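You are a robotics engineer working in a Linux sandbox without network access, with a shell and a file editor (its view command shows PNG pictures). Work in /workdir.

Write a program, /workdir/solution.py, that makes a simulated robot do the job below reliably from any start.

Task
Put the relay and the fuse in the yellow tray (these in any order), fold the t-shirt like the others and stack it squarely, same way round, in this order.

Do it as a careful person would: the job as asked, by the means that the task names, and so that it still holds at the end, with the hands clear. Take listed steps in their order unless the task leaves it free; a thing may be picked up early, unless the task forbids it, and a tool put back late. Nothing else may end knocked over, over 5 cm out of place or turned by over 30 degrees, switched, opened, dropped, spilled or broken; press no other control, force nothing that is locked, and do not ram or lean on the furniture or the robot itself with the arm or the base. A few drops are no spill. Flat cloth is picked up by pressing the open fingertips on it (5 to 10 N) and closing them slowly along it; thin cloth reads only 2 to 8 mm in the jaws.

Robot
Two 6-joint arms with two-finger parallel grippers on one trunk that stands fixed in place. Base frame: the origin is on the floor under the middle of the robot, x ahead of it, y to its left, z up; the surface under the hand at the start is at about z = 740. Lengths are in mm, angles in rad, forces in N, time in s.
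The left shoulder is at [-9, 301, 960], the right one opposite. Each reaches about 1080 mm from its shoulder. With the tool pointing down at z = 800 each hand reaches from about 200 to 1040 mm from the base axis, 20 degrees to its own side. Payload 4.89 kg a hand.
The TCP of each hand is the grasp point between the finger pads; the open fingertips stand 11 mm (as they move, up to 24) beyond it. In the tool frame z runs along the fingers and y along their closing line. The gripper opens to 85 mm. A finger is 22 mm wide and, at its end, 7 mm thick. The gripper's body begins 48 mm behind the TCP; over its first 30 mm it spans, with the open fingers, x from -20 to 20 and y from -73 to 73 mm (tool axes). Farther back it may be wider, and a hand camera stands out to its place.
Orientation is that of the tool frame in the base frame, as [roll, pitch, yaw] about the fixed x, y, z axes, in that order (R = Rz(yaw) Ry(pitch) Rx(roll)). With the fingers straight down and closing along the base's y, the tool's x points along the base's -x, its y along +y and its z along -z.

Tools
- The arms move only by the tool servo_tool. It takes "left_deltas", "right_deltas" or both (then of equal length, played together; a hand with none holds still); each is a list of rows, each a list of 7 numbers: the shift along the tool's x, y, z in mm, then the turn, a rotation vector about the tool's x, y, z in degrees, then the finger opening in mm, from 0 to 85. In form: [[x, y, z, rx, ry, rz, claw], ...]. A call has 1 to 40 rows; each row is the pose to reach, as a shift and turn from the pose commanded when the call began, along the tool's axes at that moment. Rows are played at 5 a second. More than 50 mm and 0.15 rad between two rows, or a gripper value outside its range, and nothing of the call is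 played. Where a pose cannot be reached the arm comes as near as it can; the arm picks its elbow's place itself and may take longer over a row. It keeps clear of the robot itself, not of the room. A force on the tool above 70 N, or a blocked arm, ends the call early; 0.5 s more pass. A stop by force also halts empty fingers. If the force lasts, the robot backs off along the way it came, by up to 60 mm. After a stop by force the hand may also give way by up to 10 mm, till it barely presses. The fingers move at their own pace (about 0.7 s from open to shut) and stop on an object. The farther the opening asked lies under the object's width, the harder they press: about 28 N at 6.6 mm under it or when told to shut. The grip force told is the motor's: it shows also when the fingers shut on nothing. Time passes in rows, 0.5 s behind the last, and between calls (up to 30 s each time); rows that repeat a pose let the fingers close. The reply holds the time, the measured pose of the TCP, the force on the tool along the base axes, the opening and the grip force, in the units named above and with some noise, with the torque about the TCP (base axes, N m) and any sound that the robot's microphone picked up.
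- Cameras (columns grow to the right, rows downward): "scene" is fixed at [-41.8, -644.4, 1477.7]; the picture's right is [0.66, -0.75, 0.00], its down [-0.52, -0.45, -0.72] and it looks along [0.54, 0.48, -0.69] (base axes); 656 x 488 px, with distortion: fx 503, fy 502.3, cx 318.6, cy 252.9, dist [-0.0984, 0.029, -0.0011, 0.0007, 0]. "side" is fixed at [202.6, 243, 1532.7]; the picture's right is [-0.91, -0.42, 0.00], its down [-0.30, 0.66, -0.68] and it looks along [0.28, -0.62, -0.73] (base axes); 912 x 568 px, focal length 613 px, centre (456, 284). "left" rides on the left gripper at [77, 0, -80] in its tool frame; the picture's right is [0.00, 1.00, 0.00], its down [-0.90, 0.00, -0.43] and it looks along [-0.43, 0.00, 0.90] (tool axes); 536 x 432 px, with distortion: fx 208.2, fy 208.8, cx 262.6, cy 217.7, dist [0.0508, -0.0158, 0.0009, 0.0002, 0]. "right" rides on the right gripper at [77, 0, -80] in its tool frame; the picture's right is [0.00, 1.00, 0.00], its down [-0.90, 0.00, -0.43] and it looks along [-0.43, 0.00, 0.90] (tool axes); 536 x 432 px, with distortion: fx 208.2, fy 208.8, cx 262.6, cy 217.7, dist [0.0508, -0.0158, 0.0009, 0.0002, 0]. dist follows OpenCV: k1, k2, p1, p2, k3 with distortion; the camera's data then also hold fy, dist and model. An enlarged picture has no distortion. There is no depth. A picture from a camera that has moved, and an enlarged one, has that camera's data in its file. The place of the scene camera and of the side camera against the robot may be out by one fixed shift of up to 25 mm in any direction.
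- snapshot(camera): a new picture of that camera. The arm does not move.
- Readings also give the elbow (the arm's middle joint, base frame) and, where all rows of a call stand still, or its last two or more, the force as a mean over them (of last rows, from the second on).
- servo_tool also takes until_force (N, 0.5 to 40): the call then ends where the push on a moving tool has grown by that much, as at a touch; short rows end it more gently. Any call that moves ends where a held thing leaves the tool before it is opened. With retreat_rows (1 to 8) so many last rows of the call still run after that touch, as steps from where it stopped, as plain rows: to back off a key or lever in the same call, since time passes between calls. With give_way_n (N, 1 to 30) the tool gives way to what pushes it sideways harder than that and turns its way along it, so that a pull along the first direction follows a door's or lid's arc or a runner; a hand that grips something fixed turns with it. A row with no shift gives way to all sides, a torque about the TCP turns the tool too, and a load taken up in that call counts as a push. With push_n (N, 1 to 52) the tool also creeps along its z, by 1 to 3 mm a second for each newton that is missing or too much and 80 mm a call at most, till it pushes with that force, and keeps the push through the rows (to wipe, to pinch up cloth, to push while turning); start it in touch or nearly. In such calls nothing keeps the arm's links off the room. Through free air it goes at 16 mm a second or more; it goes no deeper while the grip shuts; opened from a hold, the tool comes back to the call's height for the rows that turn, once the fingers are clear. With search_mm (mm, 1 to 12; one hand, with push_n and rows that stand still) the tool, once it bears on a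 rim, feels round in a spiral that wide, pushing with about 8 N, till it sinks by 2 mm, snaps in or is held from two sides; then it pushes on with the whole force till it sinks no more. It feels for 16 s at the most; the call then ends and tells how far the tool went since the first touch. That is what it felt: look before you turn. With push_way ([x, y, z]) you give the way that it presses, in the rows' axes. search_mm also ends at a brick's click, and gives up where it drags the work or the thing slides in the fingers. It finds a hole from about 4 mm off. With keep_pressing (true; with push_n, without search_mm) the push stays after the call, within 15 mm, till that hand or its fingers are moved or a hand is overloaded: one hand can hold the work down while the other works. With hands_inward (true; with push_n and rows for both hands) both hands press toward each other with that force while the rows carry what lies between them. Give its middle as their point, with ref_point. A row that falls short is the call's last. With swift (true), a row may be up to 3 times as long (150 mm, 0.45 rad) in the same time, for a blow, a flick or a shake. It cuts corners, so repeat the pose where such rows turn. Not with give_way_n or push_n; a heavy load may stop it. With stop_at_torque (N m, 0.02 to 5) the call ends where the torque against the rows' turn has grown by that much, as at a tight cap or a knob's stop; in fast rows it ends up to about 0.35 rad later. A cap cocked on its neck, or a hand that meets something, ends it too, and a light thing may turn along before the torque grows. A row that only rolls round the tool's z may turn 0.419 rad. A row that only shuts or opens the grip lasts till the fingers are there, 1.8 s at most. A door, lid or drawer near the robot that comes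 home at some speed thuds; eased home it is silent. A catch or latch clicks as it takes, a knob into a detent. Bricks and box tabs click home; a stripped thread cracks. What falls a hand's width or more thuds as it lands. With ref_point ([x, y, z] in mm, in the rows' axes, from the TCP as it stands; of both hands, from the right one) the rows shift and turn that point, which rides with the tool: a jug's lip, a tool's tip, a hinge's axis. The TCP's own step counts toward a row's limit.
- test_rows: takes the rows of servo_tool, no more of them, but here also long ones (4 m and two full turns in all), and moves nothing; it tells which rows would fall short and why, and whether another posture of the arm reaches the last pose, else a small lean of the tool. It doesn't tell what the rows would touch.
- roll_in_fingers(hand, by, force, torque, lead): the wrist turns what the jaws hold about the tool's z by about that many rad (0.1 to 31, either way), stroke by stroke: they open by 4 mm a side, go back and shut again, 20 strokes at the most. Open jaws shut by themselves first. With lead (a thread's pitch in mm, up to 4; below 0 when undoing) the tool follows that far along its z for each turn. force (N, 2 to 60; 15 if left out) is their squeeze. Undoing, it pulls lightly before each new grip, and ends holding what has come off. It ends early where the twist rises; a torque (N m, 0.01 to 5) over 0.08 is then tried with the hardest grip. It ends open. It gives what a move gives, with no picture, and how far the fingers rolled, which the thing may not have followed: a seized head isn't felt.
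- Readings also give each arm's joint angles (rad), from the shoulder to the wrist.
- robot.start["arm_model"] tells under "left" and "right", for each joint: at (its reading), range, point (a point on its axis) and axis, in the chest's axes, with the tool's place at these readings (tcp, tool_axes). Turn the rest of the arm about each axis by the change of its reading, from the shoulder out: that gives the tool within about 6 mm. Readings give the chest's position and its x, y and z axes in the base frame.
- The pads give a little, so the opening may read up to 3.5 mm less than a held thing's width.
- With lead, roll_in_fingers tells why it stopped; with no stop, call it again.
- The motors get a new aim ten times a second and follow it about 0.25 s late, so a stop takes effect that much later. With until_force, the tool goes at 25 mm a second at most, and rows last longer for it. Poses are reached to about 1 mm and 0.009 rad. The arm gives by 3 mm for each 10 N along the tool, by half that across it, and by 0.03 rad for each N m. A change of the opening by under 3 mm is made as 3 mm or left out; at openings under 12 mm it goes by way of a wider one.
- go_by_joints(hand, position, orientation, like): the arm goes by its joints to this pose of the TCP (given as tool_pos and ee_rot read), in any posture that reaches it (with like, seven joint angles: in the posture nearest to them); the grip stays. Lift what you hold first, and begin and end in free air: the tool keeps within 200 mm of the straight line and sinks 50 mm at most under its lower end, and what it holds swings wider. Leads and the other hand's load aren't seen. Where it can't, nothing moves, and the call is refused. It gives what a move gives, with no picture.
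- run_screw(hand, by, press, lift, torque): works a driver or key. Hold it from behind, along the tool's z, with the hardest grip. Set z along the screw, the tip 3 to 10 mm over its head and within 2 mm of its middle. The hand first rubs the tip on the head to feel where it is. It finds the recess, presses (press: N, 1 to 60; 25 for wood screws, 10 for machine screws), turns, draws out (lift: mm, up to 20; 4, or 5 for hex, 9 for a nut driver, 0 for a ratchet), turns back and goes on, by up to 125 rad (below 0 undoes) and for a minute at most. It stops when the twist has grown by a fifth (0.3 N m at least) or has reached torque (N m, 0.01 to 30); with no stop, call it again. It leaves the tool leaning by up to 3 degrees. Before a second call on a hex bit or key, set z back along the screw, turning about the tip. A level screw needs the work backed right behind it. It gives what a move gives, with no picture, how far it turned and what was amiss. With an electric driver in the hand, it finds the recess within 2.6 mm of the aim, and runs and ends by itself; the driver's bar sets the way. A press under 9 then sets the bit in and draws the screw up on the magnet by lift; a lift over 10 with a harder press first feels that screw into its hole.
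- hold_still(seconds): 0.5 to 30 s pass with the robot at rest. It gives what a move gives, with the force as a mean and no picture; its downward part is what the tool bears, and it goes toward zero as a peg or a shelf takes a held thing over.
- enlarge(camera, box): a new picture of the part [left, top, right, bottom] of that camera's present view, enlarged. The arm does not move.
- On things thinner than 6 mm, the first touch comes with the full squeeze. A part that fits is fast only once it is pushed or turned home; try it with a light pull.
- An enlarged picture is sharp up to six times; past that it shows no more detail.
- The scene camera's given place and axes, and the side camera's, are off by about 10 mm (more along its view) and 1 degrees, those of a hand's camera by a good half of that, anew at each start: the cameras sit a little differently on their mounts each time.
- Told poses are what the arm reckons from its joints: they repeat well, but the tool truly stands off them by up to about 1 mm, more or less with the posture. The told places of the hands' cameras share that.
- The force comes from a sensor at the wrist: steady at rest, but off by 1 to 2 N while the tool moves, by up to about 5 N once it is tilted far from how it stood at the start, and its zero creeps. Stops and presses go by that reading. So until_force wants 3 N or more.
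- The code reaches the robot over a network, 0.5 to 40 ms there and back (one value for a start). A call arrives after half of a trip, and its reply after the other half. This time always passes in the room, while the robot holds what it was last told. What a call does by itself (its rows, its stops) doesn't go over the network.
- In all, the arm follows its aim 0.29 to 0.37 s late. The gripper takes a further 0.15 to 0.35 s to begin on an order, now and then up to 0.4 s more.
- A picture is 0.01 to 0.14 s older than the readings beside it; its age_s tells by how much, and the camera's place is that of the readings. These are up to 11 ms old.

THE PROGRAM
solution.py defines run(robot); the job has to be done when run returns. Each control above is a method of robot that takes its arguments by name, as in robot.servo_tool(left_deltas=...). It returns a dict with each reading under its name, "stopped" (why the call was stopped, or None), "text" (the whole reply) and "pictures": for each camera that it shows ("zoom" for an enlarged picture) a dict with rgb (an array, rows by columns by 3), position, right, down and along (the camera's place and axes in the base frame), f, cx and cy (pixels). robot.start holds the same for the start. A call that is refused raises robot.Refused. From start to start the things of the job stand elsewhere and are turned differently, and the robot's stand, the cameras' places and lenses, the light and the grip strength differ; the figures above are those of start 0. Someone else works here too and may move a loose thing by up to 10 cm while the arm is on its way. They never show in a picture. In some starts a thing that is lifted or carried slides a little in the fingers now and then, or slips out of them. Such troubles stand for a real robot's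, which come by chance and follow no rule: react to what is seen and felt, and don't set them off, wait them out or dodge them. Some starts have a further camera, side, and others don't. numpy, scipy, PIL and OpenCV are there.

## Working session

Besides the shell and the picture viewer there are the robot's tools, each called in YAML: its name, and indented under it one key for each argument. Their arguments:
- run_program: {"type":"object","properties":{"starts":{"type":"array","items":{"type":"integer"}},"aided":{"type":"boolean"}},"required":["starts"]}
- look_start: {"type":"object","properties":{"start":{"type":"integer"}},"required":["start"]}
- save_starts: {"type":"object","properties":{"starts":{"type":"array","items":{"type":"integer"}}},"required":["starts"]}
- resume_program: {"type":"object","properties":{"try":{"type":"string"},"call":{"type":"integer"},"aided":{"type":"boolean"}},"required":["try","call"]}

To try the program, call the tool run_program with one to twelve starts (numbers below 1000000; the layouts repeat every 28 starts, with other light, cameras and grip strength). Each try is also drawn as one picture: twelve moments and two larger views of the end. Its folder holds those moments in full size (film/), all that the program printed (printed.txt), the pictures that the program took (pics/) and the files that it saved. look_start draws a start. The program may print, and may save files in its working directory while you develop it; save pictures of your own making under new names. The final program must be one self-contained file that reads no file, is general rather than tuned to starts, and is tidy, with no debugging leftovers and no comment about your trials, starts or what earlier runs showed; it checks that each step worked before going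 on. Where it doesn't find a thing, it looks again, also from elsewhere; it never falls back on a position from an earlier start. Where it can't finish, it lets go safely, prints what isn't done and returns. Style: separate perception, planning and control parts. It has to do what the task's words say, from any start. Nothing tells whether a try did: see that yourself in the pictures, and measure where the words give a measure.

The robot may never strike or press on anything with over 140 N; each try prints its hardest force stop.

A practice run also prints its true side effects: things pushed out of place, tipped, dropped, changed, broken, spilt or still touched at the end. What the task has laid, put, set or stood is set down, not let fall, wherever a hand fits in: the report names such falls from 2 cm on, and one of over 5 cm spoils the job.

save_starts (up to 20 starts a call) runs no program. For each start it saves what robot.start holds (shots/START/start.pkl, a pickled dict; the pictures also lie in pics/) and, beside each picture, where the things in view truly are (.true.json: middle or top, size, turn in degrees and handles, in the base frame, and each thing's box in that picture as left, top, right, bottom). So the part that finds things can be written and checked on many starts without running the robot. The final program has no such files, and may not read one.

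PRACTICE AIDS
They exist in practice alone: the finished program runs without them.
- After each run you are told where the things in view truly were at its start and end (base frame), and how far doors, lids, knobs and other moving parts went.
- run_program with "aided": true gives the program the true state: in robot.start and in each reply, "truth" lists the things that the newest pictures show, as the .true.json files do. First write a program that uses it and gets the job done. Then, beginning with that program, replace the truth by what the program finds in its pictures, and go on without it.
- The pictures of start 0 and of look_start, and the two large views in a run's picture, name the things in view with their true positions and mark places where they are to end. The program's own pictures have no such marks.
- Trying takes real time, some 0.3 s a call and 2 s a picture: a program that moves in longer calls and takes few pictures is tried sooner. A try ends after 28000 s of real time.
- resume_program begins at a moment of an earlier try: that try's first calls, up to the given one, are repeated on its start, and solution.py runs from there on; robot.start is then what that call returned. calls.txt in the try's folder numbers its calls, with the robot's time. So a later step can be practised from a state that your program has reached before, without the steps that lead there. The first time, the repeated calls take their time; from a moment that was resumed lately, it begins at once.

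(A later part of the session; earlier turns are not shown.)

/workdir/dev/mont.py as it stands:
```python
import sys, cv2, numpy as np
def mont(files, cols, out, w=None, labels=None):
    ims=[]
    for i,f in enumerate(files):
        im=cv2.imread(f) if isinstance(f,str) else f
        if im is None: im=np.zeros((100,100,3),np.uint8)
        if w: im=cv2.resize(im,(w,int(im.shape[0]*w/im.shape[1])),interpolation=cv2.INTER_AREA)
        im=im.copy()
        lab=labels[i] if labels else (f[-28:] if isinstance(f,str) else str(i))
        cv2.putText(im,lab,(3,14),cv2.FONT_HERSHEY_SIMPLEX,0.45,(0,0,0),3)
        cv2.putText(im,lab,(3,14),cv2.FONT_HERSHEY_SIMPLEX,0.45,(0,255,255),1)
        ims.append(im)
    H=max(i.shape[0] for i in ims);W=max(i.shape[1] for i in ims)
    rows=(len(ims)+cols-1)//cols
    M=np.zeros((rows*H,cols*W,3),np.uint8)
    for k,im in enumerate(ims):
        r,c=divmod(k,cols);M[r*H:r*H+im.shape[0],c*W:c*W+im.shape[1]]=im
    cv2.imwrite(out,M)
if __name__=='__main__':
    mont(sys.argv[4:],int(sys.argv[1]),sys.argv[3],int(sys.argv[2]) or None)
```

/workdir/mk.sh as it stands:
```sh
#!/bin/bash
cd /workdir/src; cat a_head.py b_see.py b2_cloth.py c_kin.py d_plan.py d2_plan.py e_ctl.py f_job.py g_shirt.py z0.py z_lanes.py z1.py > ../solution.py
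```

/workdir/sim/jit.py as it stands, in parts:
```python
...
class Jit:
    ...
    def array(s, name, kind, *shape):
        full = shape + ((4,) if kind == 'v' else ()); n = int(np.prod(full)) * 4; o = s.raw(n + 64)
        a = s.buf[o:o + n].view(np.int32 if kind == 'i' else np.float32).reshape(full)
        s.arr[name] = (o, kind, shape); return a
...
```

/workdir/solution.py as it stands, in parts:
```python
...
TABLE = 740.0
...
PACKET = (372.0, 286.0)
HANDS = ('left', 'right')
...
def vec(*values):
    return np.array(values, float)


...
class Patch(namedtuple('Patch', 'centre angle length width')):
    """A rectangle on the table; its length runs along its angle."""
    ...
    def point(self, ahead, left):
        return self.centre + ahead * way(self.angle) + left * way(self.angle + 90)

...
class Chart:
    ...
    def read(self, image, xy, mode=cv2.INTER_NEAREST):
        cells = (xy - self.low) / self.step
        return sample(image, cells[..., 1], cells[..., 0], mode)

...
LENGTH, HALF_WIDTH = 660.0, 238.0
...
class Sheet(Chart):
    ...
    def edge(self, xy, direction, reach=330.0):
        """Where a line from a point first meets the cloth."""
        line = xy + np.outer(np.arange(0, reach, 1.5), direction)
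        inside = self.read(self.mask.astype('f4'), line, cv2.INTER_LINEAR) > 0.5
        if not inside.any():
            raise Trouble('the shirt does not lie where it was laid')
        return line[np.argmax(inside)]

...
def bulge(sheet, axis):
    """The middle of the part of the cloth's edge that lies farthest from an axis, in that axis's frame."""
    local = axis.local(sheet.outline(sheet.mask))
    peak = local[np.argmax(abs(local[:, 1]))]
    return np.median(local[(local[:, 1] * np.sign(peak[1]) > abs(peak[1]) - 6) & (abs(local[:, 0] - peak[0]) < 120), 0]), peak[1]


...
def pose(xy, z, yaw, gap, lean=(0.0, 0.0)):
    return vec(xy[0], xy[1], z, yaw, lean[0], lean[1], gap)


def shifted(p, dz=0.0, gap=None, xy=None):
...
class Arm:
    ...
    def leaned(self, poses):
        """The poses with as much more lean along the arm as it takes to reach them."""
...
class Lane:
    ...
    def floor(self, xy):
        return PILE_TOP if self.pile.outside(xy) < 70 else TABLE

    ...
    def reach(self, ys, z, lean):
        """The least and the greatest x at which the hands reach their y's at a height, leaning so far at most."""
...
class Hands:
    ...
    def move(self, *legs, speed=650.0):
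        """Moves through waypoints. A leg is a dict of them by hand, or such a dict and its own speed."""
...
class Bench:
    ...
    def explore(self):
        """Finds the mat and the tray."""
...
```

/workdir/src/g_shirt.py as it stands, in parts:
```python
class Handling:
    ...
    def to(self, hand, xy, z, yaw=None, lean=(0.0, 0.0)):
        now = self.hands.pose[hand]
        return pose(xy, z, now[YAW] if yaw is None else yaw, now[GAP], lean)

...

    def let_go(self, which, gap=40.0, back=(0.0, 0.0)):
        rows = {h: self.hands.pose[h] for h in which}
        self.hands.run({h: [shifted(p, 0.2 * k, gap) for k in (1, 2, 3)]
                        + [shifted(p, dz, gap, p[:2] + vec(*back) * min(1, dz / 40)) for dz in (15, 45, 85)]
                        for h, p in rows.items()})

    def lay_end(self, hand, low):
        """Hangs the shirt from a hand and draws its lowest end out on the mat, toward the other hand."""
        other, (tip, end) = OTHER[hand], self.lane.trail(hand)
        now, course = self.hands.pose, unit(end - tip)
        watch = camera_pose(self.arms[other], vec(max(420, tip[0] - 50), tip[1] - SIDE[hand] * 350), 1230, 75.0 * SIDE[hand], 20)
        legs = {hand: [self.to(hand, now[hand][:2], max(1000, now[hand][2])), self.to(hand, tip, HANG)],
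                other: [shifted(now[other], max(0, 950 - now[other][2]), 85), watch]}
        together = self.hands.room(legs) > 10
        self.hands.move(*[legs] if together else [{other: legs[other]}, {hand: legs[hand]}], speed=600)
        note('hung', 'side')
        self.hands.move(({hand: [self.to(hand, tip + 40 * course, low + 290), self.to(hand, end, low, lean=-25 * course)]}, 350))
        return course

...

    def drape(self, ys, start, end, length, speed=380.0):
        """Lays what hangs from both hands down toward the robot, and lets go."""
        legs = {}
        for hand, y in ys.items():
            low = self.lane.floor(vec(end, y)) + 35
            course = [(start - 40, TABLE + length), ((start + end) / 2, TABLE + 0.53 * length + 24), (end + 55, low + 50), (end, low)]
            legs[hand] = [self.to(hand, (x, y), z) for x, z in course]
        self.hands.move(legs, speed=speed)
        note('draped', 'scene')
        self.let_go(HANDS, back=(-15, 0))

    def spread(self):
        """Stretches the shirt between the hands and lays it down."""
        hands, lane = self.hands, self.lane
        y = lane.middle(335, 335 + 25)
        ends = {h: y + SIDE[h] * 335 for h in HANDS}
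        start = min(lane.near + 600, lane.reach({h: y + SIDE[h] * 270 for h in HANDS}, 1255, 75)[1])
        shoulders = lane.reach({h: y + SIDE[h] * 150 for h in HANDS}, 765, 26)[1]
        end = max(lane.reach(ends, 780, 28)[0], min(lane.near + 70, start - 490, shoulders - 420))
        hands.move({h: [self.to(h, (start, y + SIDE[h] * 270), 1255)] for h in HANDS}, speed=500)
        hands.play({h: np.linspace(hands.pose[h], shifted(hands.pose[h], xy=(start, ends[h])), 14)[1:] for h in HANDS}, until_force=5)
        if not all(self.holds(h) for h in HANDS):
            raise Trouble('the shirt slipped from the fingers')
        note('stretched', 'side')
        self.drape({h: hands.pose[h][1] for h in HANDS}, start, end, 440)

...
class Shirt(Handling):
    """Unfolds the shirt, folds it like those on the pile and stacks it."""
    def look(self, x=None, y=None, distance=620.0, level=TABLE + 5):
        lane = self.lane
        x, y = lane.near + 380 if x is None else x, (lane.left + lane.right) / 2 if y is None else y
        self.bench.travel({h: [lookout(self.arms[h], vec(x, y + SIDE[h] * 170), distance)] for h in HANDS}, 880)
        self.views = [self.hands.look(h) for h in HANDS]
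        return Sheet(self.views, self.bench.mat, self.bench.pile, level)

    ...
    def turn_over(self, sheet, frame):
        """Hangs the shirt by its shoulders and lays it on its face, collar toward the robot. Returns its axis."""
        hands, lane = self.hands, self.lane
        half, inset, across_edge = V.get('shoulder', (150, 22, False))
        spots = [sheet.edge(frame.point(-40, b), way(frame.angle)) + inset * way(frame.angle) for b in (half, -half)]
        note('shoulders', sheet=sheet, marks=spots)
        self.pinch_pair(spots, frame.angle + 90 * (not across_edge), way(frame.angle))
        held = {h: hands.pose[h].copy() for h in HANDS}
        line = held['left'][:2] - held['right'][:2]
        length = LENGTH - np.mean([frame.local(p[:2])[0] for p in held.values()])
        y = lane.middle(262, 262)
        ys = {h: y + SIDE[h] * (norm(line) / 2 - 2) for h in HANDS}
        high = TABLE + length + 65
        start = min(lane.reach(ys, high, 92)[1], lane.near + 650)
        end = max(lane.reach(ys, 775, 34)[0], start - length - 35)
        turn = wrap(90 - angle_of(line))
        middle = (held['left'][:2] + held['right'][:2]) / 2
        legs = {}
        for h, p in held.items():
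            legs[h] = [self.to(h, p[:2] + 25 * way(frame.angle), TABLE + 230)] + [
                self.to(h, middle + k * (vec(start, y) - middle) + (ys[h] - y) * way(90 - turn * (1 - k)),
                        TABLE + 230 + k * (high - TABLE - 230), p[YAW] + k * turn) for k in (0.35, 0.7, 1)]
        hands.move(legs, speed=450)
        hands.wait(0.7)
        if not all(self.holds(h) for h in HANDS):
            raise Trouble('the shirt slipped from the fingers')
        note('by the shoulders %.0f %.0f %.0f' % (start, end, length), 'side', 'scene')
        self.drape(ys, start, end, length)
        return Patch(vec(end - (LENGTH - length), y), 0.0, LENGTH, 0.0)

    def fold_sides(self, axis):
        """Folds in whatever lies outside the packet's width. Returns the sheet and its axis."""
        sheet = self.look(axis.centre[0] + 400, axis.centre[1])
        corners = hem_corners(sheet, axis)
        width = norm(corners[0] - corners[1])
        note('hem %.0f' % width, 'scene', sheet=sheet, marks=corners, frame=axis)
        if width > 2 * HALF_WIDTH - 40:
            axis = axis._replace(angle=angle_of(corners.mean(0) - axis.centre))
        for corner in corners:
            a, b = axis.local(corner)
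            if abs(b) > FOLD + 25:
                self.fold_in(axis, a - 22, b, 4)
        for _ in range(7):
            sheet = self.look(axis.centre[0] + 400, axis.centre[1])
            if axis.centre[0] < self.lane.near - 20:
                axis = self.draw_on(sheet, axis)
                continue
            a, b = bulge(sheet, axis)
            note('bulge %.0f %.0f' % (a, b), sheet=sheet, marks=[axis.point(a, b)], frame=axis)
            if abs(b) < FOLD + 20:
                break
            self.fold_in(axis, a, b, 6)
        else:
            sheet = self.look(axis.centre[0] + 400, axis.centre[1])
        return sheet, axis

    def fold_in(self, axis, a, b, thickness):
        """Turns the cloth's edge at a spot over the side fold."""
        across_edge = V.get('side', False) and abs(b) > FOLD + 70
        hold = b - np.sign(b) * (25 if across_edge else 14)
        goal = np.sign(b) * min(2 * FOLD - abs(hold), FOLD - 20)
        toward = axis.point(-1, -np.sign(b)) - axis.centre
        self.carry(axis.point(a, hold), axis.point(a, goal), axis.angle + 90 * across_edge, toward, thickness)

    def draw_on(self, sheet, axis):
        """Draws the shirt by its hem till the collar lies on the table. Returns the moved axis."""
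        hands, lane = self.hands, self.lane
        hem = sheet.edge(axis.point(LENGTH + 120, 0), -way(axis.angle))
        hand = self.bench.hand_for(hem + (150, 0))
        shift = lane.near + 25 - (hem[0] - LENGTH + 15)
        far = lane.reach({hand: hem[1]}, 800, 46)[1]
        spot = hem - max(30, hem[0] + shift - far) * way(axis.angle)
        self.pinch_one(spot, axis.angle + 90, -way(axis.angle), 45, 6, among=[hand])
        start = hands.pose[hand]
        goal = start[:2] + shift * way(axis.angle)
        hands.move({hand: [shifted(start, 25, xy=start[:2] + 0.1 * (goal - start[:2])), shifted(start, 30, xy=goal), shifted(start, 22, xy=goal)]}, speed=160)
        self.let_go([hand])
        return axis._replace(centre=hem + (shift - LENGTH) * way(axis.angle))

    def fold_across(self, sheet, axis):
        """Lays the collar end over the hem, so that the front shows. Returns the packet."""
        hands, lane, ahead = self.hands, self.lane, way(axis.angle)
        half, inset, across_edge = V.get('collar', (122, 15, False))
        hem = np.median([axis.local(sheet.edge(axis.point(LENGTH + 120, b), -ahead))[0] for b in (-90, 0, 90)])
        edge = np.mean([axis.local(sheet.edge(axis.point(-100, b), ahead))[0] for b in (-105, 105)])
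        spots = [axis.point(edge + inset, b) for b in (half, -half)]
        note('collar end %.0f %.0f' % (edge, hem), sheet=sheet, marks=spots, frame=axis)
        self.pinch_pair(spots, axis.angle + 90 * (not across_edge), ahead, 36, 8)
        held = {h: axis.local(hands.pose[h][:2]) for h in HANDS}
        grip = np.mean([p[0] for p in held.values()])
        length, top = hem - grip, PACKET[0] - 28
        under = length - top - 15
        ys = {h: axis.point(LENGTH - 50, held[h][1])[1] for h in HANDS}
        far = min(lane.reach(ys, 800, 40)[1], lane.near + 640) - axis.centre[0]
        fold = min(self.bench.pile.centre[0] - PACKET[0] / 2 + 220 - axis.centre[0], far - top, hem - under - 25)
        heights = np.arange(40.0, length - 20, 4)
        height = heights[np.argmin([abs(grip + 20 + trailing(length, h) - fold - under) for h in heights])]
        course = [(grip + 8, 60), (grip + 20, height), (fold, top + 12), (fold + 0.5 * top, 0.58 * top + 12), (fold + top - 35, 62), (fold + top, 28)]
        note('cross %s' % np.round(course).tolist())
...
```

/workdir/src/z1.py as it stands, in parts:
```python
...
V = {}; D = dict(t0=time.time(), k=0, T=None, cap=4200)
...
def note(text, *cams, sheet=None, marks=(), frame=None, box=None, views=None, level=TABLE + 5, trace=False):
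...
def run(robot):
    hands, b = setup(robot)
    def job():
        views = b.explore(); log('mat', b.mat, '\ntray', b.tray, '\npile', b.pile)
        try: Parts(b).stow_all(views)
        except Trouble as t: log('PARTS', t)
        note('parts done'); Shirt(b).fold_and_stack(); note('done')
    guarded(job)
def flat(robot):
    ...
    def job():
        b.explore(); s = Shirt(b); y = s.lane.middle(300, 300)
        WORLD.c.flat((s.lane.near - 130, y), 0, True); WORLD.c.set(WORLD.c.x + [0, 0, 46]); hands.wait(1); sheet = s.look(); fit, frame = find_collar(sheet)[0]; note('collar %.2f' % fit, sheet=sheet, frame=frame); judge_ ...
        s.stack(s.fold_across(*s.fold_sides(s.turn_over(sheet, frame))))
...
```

View /workdir/view/a.jpg

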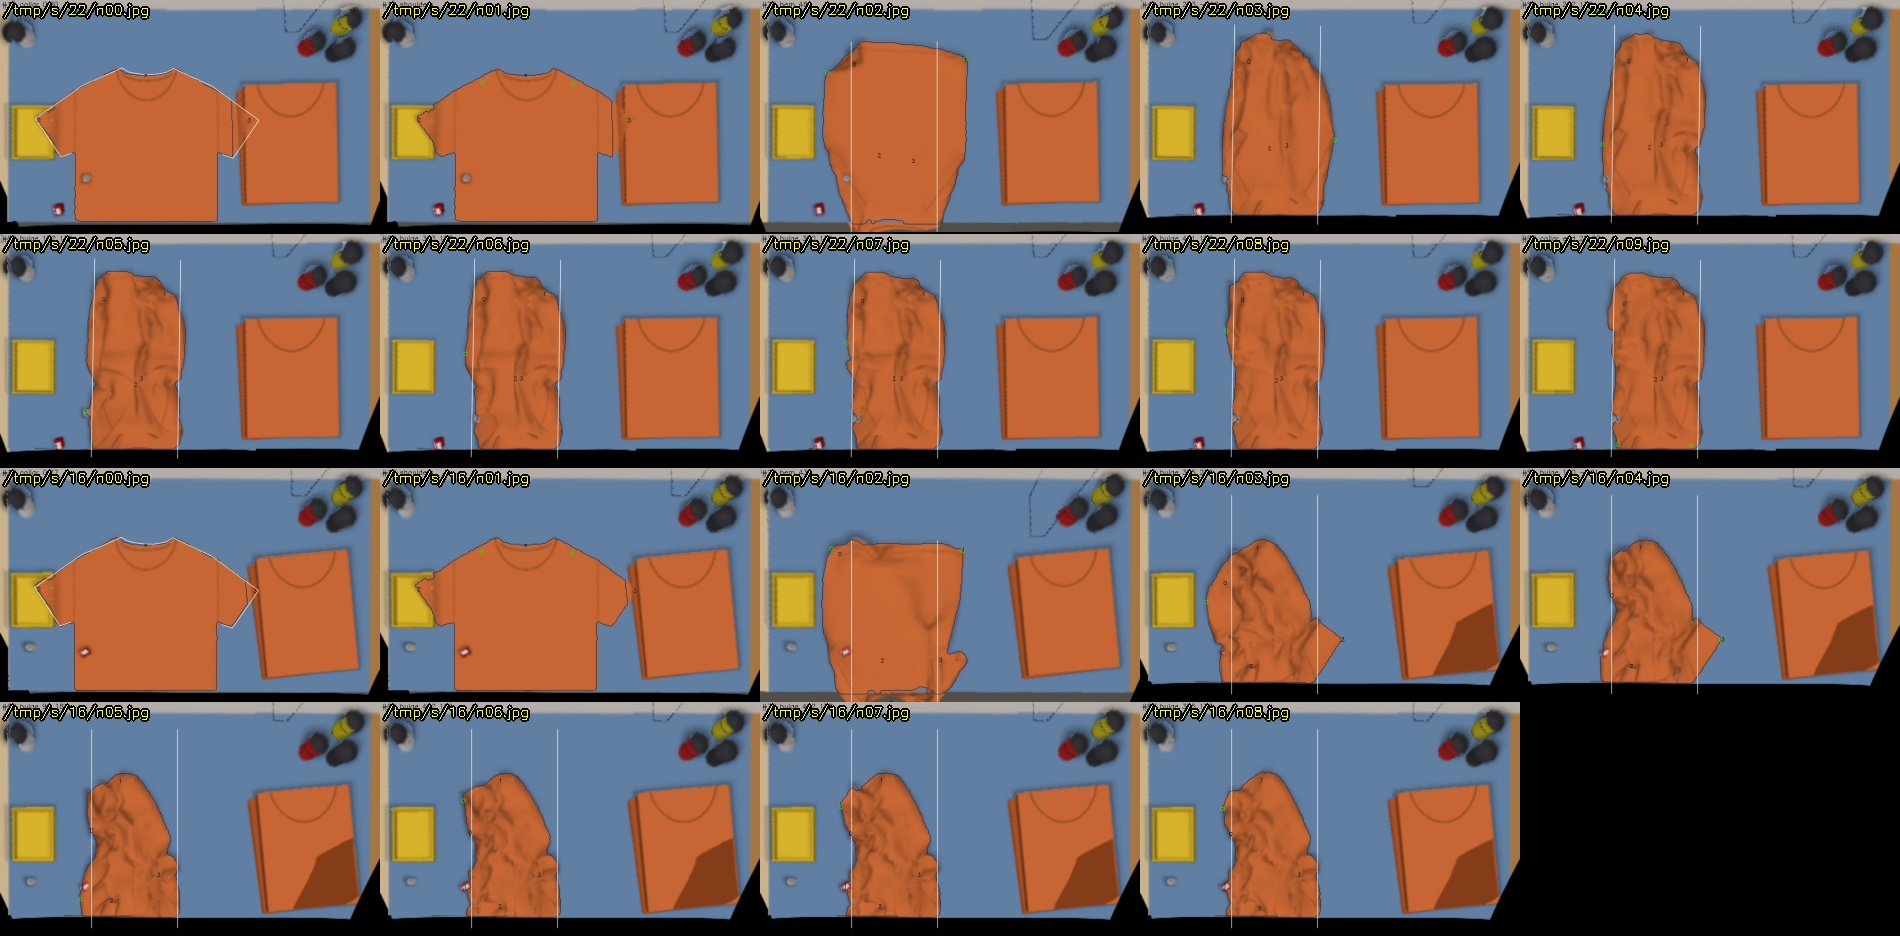

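```bash
cd /workdir; python3 - <<'EOF'
p='/workdir/src/g_shirt.py'; s=open(p).read()
a=s.index("    def let_go(self, which"); b=s.index("    def lay_end")
s=s[:a]+'''    def let_go(self, which, gap=40.0, back=(0.0, 0.0)):
        rows = {h: self.hands.pose[h] for h in which}
        self.hands.run({h: [shifted(p, 0.2 * k, gap) for k in (1, 2, 3)] + list(self.arms[h].leaned(np.array(
            [shifted(p, dz, gap, p[:2] + vec(*back) * min(1, dz / 40)) for dz in (15, 45, 85)]))) for h, p in rows.items()})

'''+s[b:]
a=s.index("    def drape(self"); b=s.index("    def spread")
s=s[:a]+'''    def drape(self, ys, start, end, length, speed=380.0):
        """Lays what hangs from both hands down toward the robot and lets go; what is too long goes into a pleat."""
        course, slack = [(start - 18, length - 12)], length - (start - end)
        if slack > 50:
            course += [(end + 45, slack + 45), (end + 45 + slack / 2, slack / 2 + 50), (end + 30, 48)]
        else:
            course += [((start + end) / 2, 0.5 * length + 12), (end + 55, 60)]
        self.hands.move({h: [self.to(h, (x, y), TABLE + 24 + z) for x, z in course[:-1]]
                         + [self.to(h, (x, y), self.lane.floor(vec(end, y)) + 24 + z) for x, z in (course[-1], (end, 11))]
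                         for h, y in ys.items()}, speed=speed)
        note('draped', 'scene')
        self.let_go(HANDS, back=(-15, 0))

'''+s[b:]
s=s.replace("end = max(lane.reach(ys, 775, 34)[0], start - length - 35)","end = max(lane.reach(ys, 775, 34)[0], start - length - 12, lane.near + 35)")
s=s.replace("return Patch(vec(end - (LENGTH - length), y), 0.0, LENGTH, 0.0)","return Patch(vec(end, y), 0.0, length, 0.0)")
s=s.replace("self.look(axis.centre[0] + 400, axis.centre[1])","self.look(axis.centre[0] + 335, axis.centre[1])")
a=s.index("            if axis.centre[0] < self.lane.near - 20:"); b=s.index("            a, b = bulge(")
s=s[:a]+s[b:]
a=s.index("    def draw_on"); b=s.index("    def fold_across")
s=s[:a]+s[b:]
s=s.replace("sheet.edge(axis.point(LENGTH + 120, b), -ahead))","sheet.edge(axis.point(LENGTH + 60, b), -ahead, 600))")
s=s.replace("length, top = hem - grip, PACKET[0] - 28","length, top = axis.length - grip, PACKET[0] - 28")
s=s.replace("x, y = lane.near + 380 if","x, y = lane.near + 360 if")
s=s.replace("self.fold_in(axis, a, b, 6)","self.fold_in(axis, a, b, 8)")
s=s.replace("        for _ in range(7):\n            sheet = self.look(axis","        for _ in range(V.get('carries', 4)):\n            sheet = self.look(axis")
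open(p,'w').write(s)
p='/workdir/src/z1.py'; s=open(p).read()
s=s.replace("        b.explore(); s = Shirt(b)","        b.explore(); [t['p'].__setitem__(slice(0, 2), WORLD.tray[:2]) for t in WORLD.things.values()]; s = Shirt(b)")
open(p,'w').write(s)
EOF
./mk.sh; time python3 sim/run.py solution.py 22,16,2,6 aided=1 Lg=20 film=2 init=flat | cut -c1-330; for k in 22 16 2 6; do grep -v '~\|down\|shut\|carried' /tmp/s/$k/log.txt | cut -c1-200 | tail -22; done;  python3 dev/mont.py 7 280 view/a.jpg $(for k in 22 16 2 6; do ls /tmp/s/$k/n0[234].jpg; ls /tmp/s/$k/n*.jpg | tail -3; ls /tmp/s/$k/end.png; done)
```

```text
22: {ok: False, edges: [137.0, 106.0, 571.0, -489.0], top: 27, fill: 0.06, front: False, neck: [-271.0, 495.0], tray: [True, True], t: 103, awake: 96, clear: 62} real 44 [(3.3, cloth on tray), (6.3, cloth on tray), (9.3, cloth on tray), (12.3, cloth on tray), (14.0, cloth on wall)] 
16: {ok: False, edges: [142.0, -70.0, 123.0, -62.0], top: 63, fill: 0.77, front: True, neck: [322.0, 96.0], tray: [True, True], t: 127, awake: 119, clear: 46} real 56 [(3.6, cloth on tray), (6.6, cloth on tray), (9.6, cloth on tray), (12.6, cloth on tray)] 
2: {ok: False, edges: [61.0, 84.0, 599.0, -529.0], top: 49, fill: 0.01, front: False, neck: [-230.0, 544.0], tray: [True, True], t: 102, awake: 102, clear: 118} real 50 [(3.5, cloth on tray), (6.5, cloth on tray), (9.6, cloth on tray), (12.6, cloth on tray)] 
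6: {ok: False, edges: [61.0, -38.0, 43.0, -15.0], top: 80, fill: 0.79, front: True, neck: [247.0, 35.0], tray: [True, True], t: 114, awake: 110, clear: 62} real 55 [(3.3, cloth on tray), (6.3, cloth on tray), (9.3, cloth on tray), (12.3, cloth on tray), (13.7, cloth on wall)] 
[#16 t=20.0 real=8] draped | L 260 51 775 -0 0 0 F0,0,0 g8.0 R 260 -203 775 -0 -15 -6 F1,0,1 g8.0
[#20 t=23.6 real=10] hem 399 |
[#33 t=43.9 real=18] bulge 316 227 |
[#42 t=56.0 real=22] bulge 188 -214 |
[#51 t=68.0 real=28] bulge 148 170 |
[#60 t=79.4 real=33] bulge 148 179 |
[#69 t=91.0 real=38] collar end 0 556 |
Traceback (most recent call last):
  File "/tmp/prog5948.py", line 1470, in guarded
    try: f()
  File "/tmp/prog5948.py", line 1486, in job
    s.stack(s.fold_across(*s.fold_sides(s.turn_over(sheet, frame))))
  File "/tmp/prog5948.py", line 1331, in fold_across
    self.pinch_pair(spots, axis.angle + 90 * (not across_edge), ahead, 36, 8)
  File "/tmp/prog5948.py", line 1096, in pinch_pair
    self.pinch({h: self.lane.pinch(h, xy, closing, gap) for h, xy in points.items()},
  File "/tmp/prog5948.py", line 1079, in pinch
    raise Trouble('the fingers caught no cloth')
<run_path>.Trouble: the fingers caught no cloth

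layout 16 {}
[#10 t=6.7 real=4] collar 0.76 |
   face True 0.0719 [905.1810849176243, -165.79345509628394, 179.1225913300272]
[#10 t=6.7 real=4] shoulders |
[#15 t=16.5 real=7] by the shoulders 930 410 609 | L 930 4 1414 1 84 -27 F0,-0,-1 g8.0 R 930 -250 1414 1 58 2 F0,-0,-0 g8.0
[#16 t=20.2 real=8] draped | L 410 4 775 1 0 0 F0,-0,0 g8.0 R 410 -250 775 1 0 0 F-0,0,2 g8.0
[#20 t=23.8 real=10] hem 465 |
[#33 t=44.9 real=19] bulge 174 -191 |
[#42 t=56.6 real=24] bulge 156 -176 |
[#51 t=68.2 real=29] bulge 94 175 |
[#60 t=79.8 real=34] bulge 142 -173 |
[#69 t=91.4 real=38] collar end -25 496 |
[#73 t=97.6 real=41] cross [[-2.0, 60.0], [10.0, 292.0], [212.0, 356.0], [384.0, 212.0], [521.0, 62.0], [556.0, 28.0]] | L 400 -19 766 -0 0 -0 F-0,0,7 g12.0 R 400 -227 766 -0 0 -0 F-0,0,6 g4.0
[#74 t=100.1 real=42] lifted | L 420 -19 1056 -0 0 0 F0,0,-0 g12.0 R 420 -227 1056 -0 0 0 F-0,-0,-1 g4.0
[#75 t=103.8 real=44] folded | L 966 -20 792 -0 27 -9 F-0,-1,0 g12.0 R 966 -228 792 -0 6 0 F-0,0,-0 g4.0
[#79 t=107.3 real=45] packet Patch(centre=([ 825.4, -118.2]), angle=(-2.3594427285358943), length=(379.4688936600779), width=(310.51196441895166)) planned [ 807.9 -123.3] |
[#88 t=117.7 real=51] tow 115 Patch(centre=([ 649. , -673.9]), angle=(5.876130119853688), length=372.0, width=286.0) 24.0 | R 721 -228 765 -2 0 -0 F1,-1,9 g24.0
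[#89 t=120.9 real=52] half way | R 752 -544 864 2 0 0 F0,0,-0 g24.0
[#90 t=123.8 real=54] there | R 561 -798 821 6 0 0 F5,10,-1 g24.0
[#94 t=126.8 real=55] stacked |
[#16 t=20.0 real=9] draped | L 515 -1 775 -5 0 0 F-0,-0,1 g8.0 R 515 -255 775 -2 0 0 F-0,0,0 g8.0
[#20 t=23.6 real=11] hem 380 |
[#33 t=43.4 real=20] bulge 73 -214 |
[#42 t=55.4 real=26] bulge 79 185 |
[#51 t=67.0 real=32] bulge 320 170 |
[#60 t=78.4 real=38] bulge 312 173 |
[#69 t=90.0 real=43] collar end 12 482 |
Traceback (most recent call last):
  File "/tmp/prog5948.py", line 1470, in guarded
    try: f()
  File "/tmp/prog5948.py", line 1486, in job
    s.stack(s.fold_across(*s.fold_sides(s.turn_over(sheet, frame))))
  File "/tmp/prog5948.py", line 1331, in fold_across
    self.pinch_pair(spots, axis.angle + 90 * (not across_edge), ahead, 36, 8)
  File "/tmp/prog5948.py", line 1096, in pinch_pair
    self.pinch({h: self.lane.pinch(h, xy, closing, gap) for h, xy in points.items()},
  File "/tmp/prog5948.py", line 1079, in pinch
    raise Trouble('the fingers caught no cloth')
<run_path>.Trouble: the fingers caught no cloth

layout 6 {}
[#10 t=6.3 real=4] collar 0.79 |
   face True 0.0788 [687.5506681115583, -171.43672270890465, 179.4187695892012]
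[#10 t=6.3 real=4] shoulders |
[#15 t=16.0 real=7] by the shoulders 815 230 610 | L 815 -0 1416 1 51 -19 F0,-0,-1 g8.0 R 815 -254 1416 1 38 2 F0,-0,-1 g8.0
[#16 t=19.5 real=8] draped | L 230 -0 775 1 0 0 F-0,0,-0 g8.0 R 230 -254 775 1 -32 -5 F0,0,0 g8.0
[#20 t=23.2 real=10] hem 428 |
[#33 t=43.6 real=18] bulge 244 211 |
[#42 t=55.6 real=24] bulge 144 -194 |
[#51 t=67.3 real=29] bulge 160 -176 |
[#60 t=78.9 real=35] bulge 106 -152 |
[#60 t=78.9 real=35] collar end -12 554 |
[#64 t=85.2 real=38] cross [[16.0, 60.0], [28.0, 340.0], [180.0, 356.0], [352.0, 212.0], [489.0, 62.0], [524.0, 28.0]] | L 233 -23 766 0 0 0 F0,0,6 g8.0 R 242 -231 768 4 -30 -2 F0,0,4 g12.0
[#65 t=87.9 real=39] lifted | L 258 -23 1104 0 0 0 F0,-0,0 g8.0 R 258 -231 1104 4 0 0 F0,0,-1 g12.0
[#66 t=91.4 real=41] folded | L 754 -23 792 0 0 0 F-0,-0,0 g8.0 R 754 -231 792 4 0 0 F0,1,-0 g12.0
[#70 t=94.6 real=43] packet Patch(centre=([ 601.1, -144.8]), angle=(4.578501359139068), length=(352.218965018247), width=(284.06167346104814)) planned [ 596.3 -127.3] |
[#79 t=104.9 real=49] tow 135 Patch(centre=([ 378.5, -676.5]), angle=(0.5639000296293342), length=372.0, width=286.0) 28.0 | R 509 -254 765 5 0 0 F0,-0,10 g28.0
[#80 t=108.1 real=51] half way | R 518 -570 864 3 0 0 F-0,1,-1 g28.0
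[#81 t=111.0 real=53] there | R 279 -779 821 1 0 0 F0,0,-0 g28.0
[#85 t=114.0 real=55] stacked |
real	1m50.987s
user	3m22.746s
sys	0m0.708s
```

View /workdir/view/a.jpg

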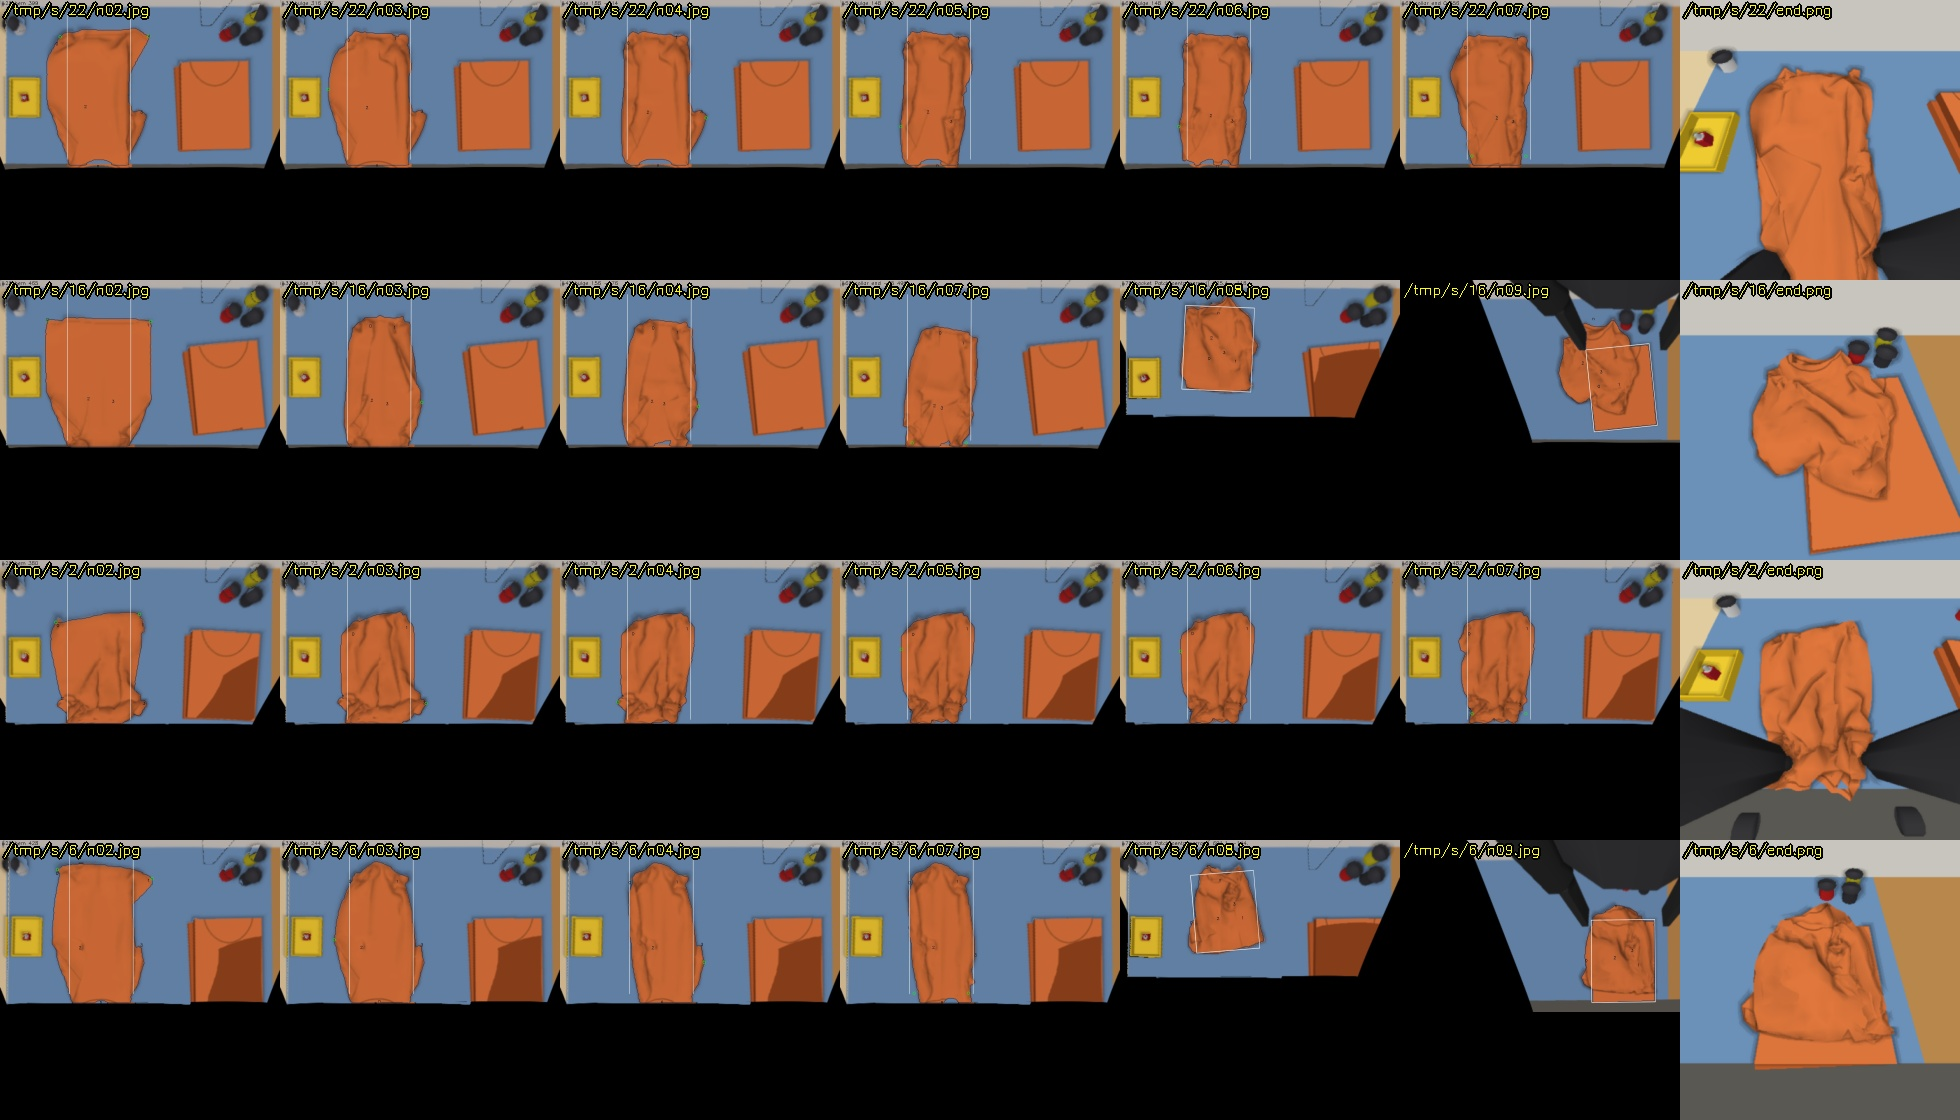

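```bash
cd /workdir; ls; cat mk.sh; wc -l src/*; ls runs | tail -20
```

```text
dev
mk.sh
pics
runs
shots
sim
solution.py
src
start0
view
#!/bin/bash
cd /workdir/src; cat a_head.py b_see.py b2_cloth.py c_kin.py d_plan.py d2_plan.py e_ctl.py f_job.py g_shirt.py z0.py z_lanes.py z1.py > ../solution.py
    55 src/a_head.py
   119 src/b2_cloth.py
   235 src/b_see.py
   161 src/c_kin.py
    98 src/d2_plan.py
    42 src/d_plan.py
   111 src/e_ctl.py
   203 src/f_job.py
   368 src/g_shirt.py
   179 src/x5.py
   201 src/x6.py
    34 src/y1.py
     2 src/z0.py
    92 src/z1.py
     1 src/z_lanes.py
  1901 total
011_start2
011_start3
011_start4
011_start5
011_start6
011_start7
011_start8
011_start9
012_start12
012_start13
012_start14
012_start15
012_start16
012_start17
012_start18
012_start19
012_start20
012_start21
012_start22
012_start23
```

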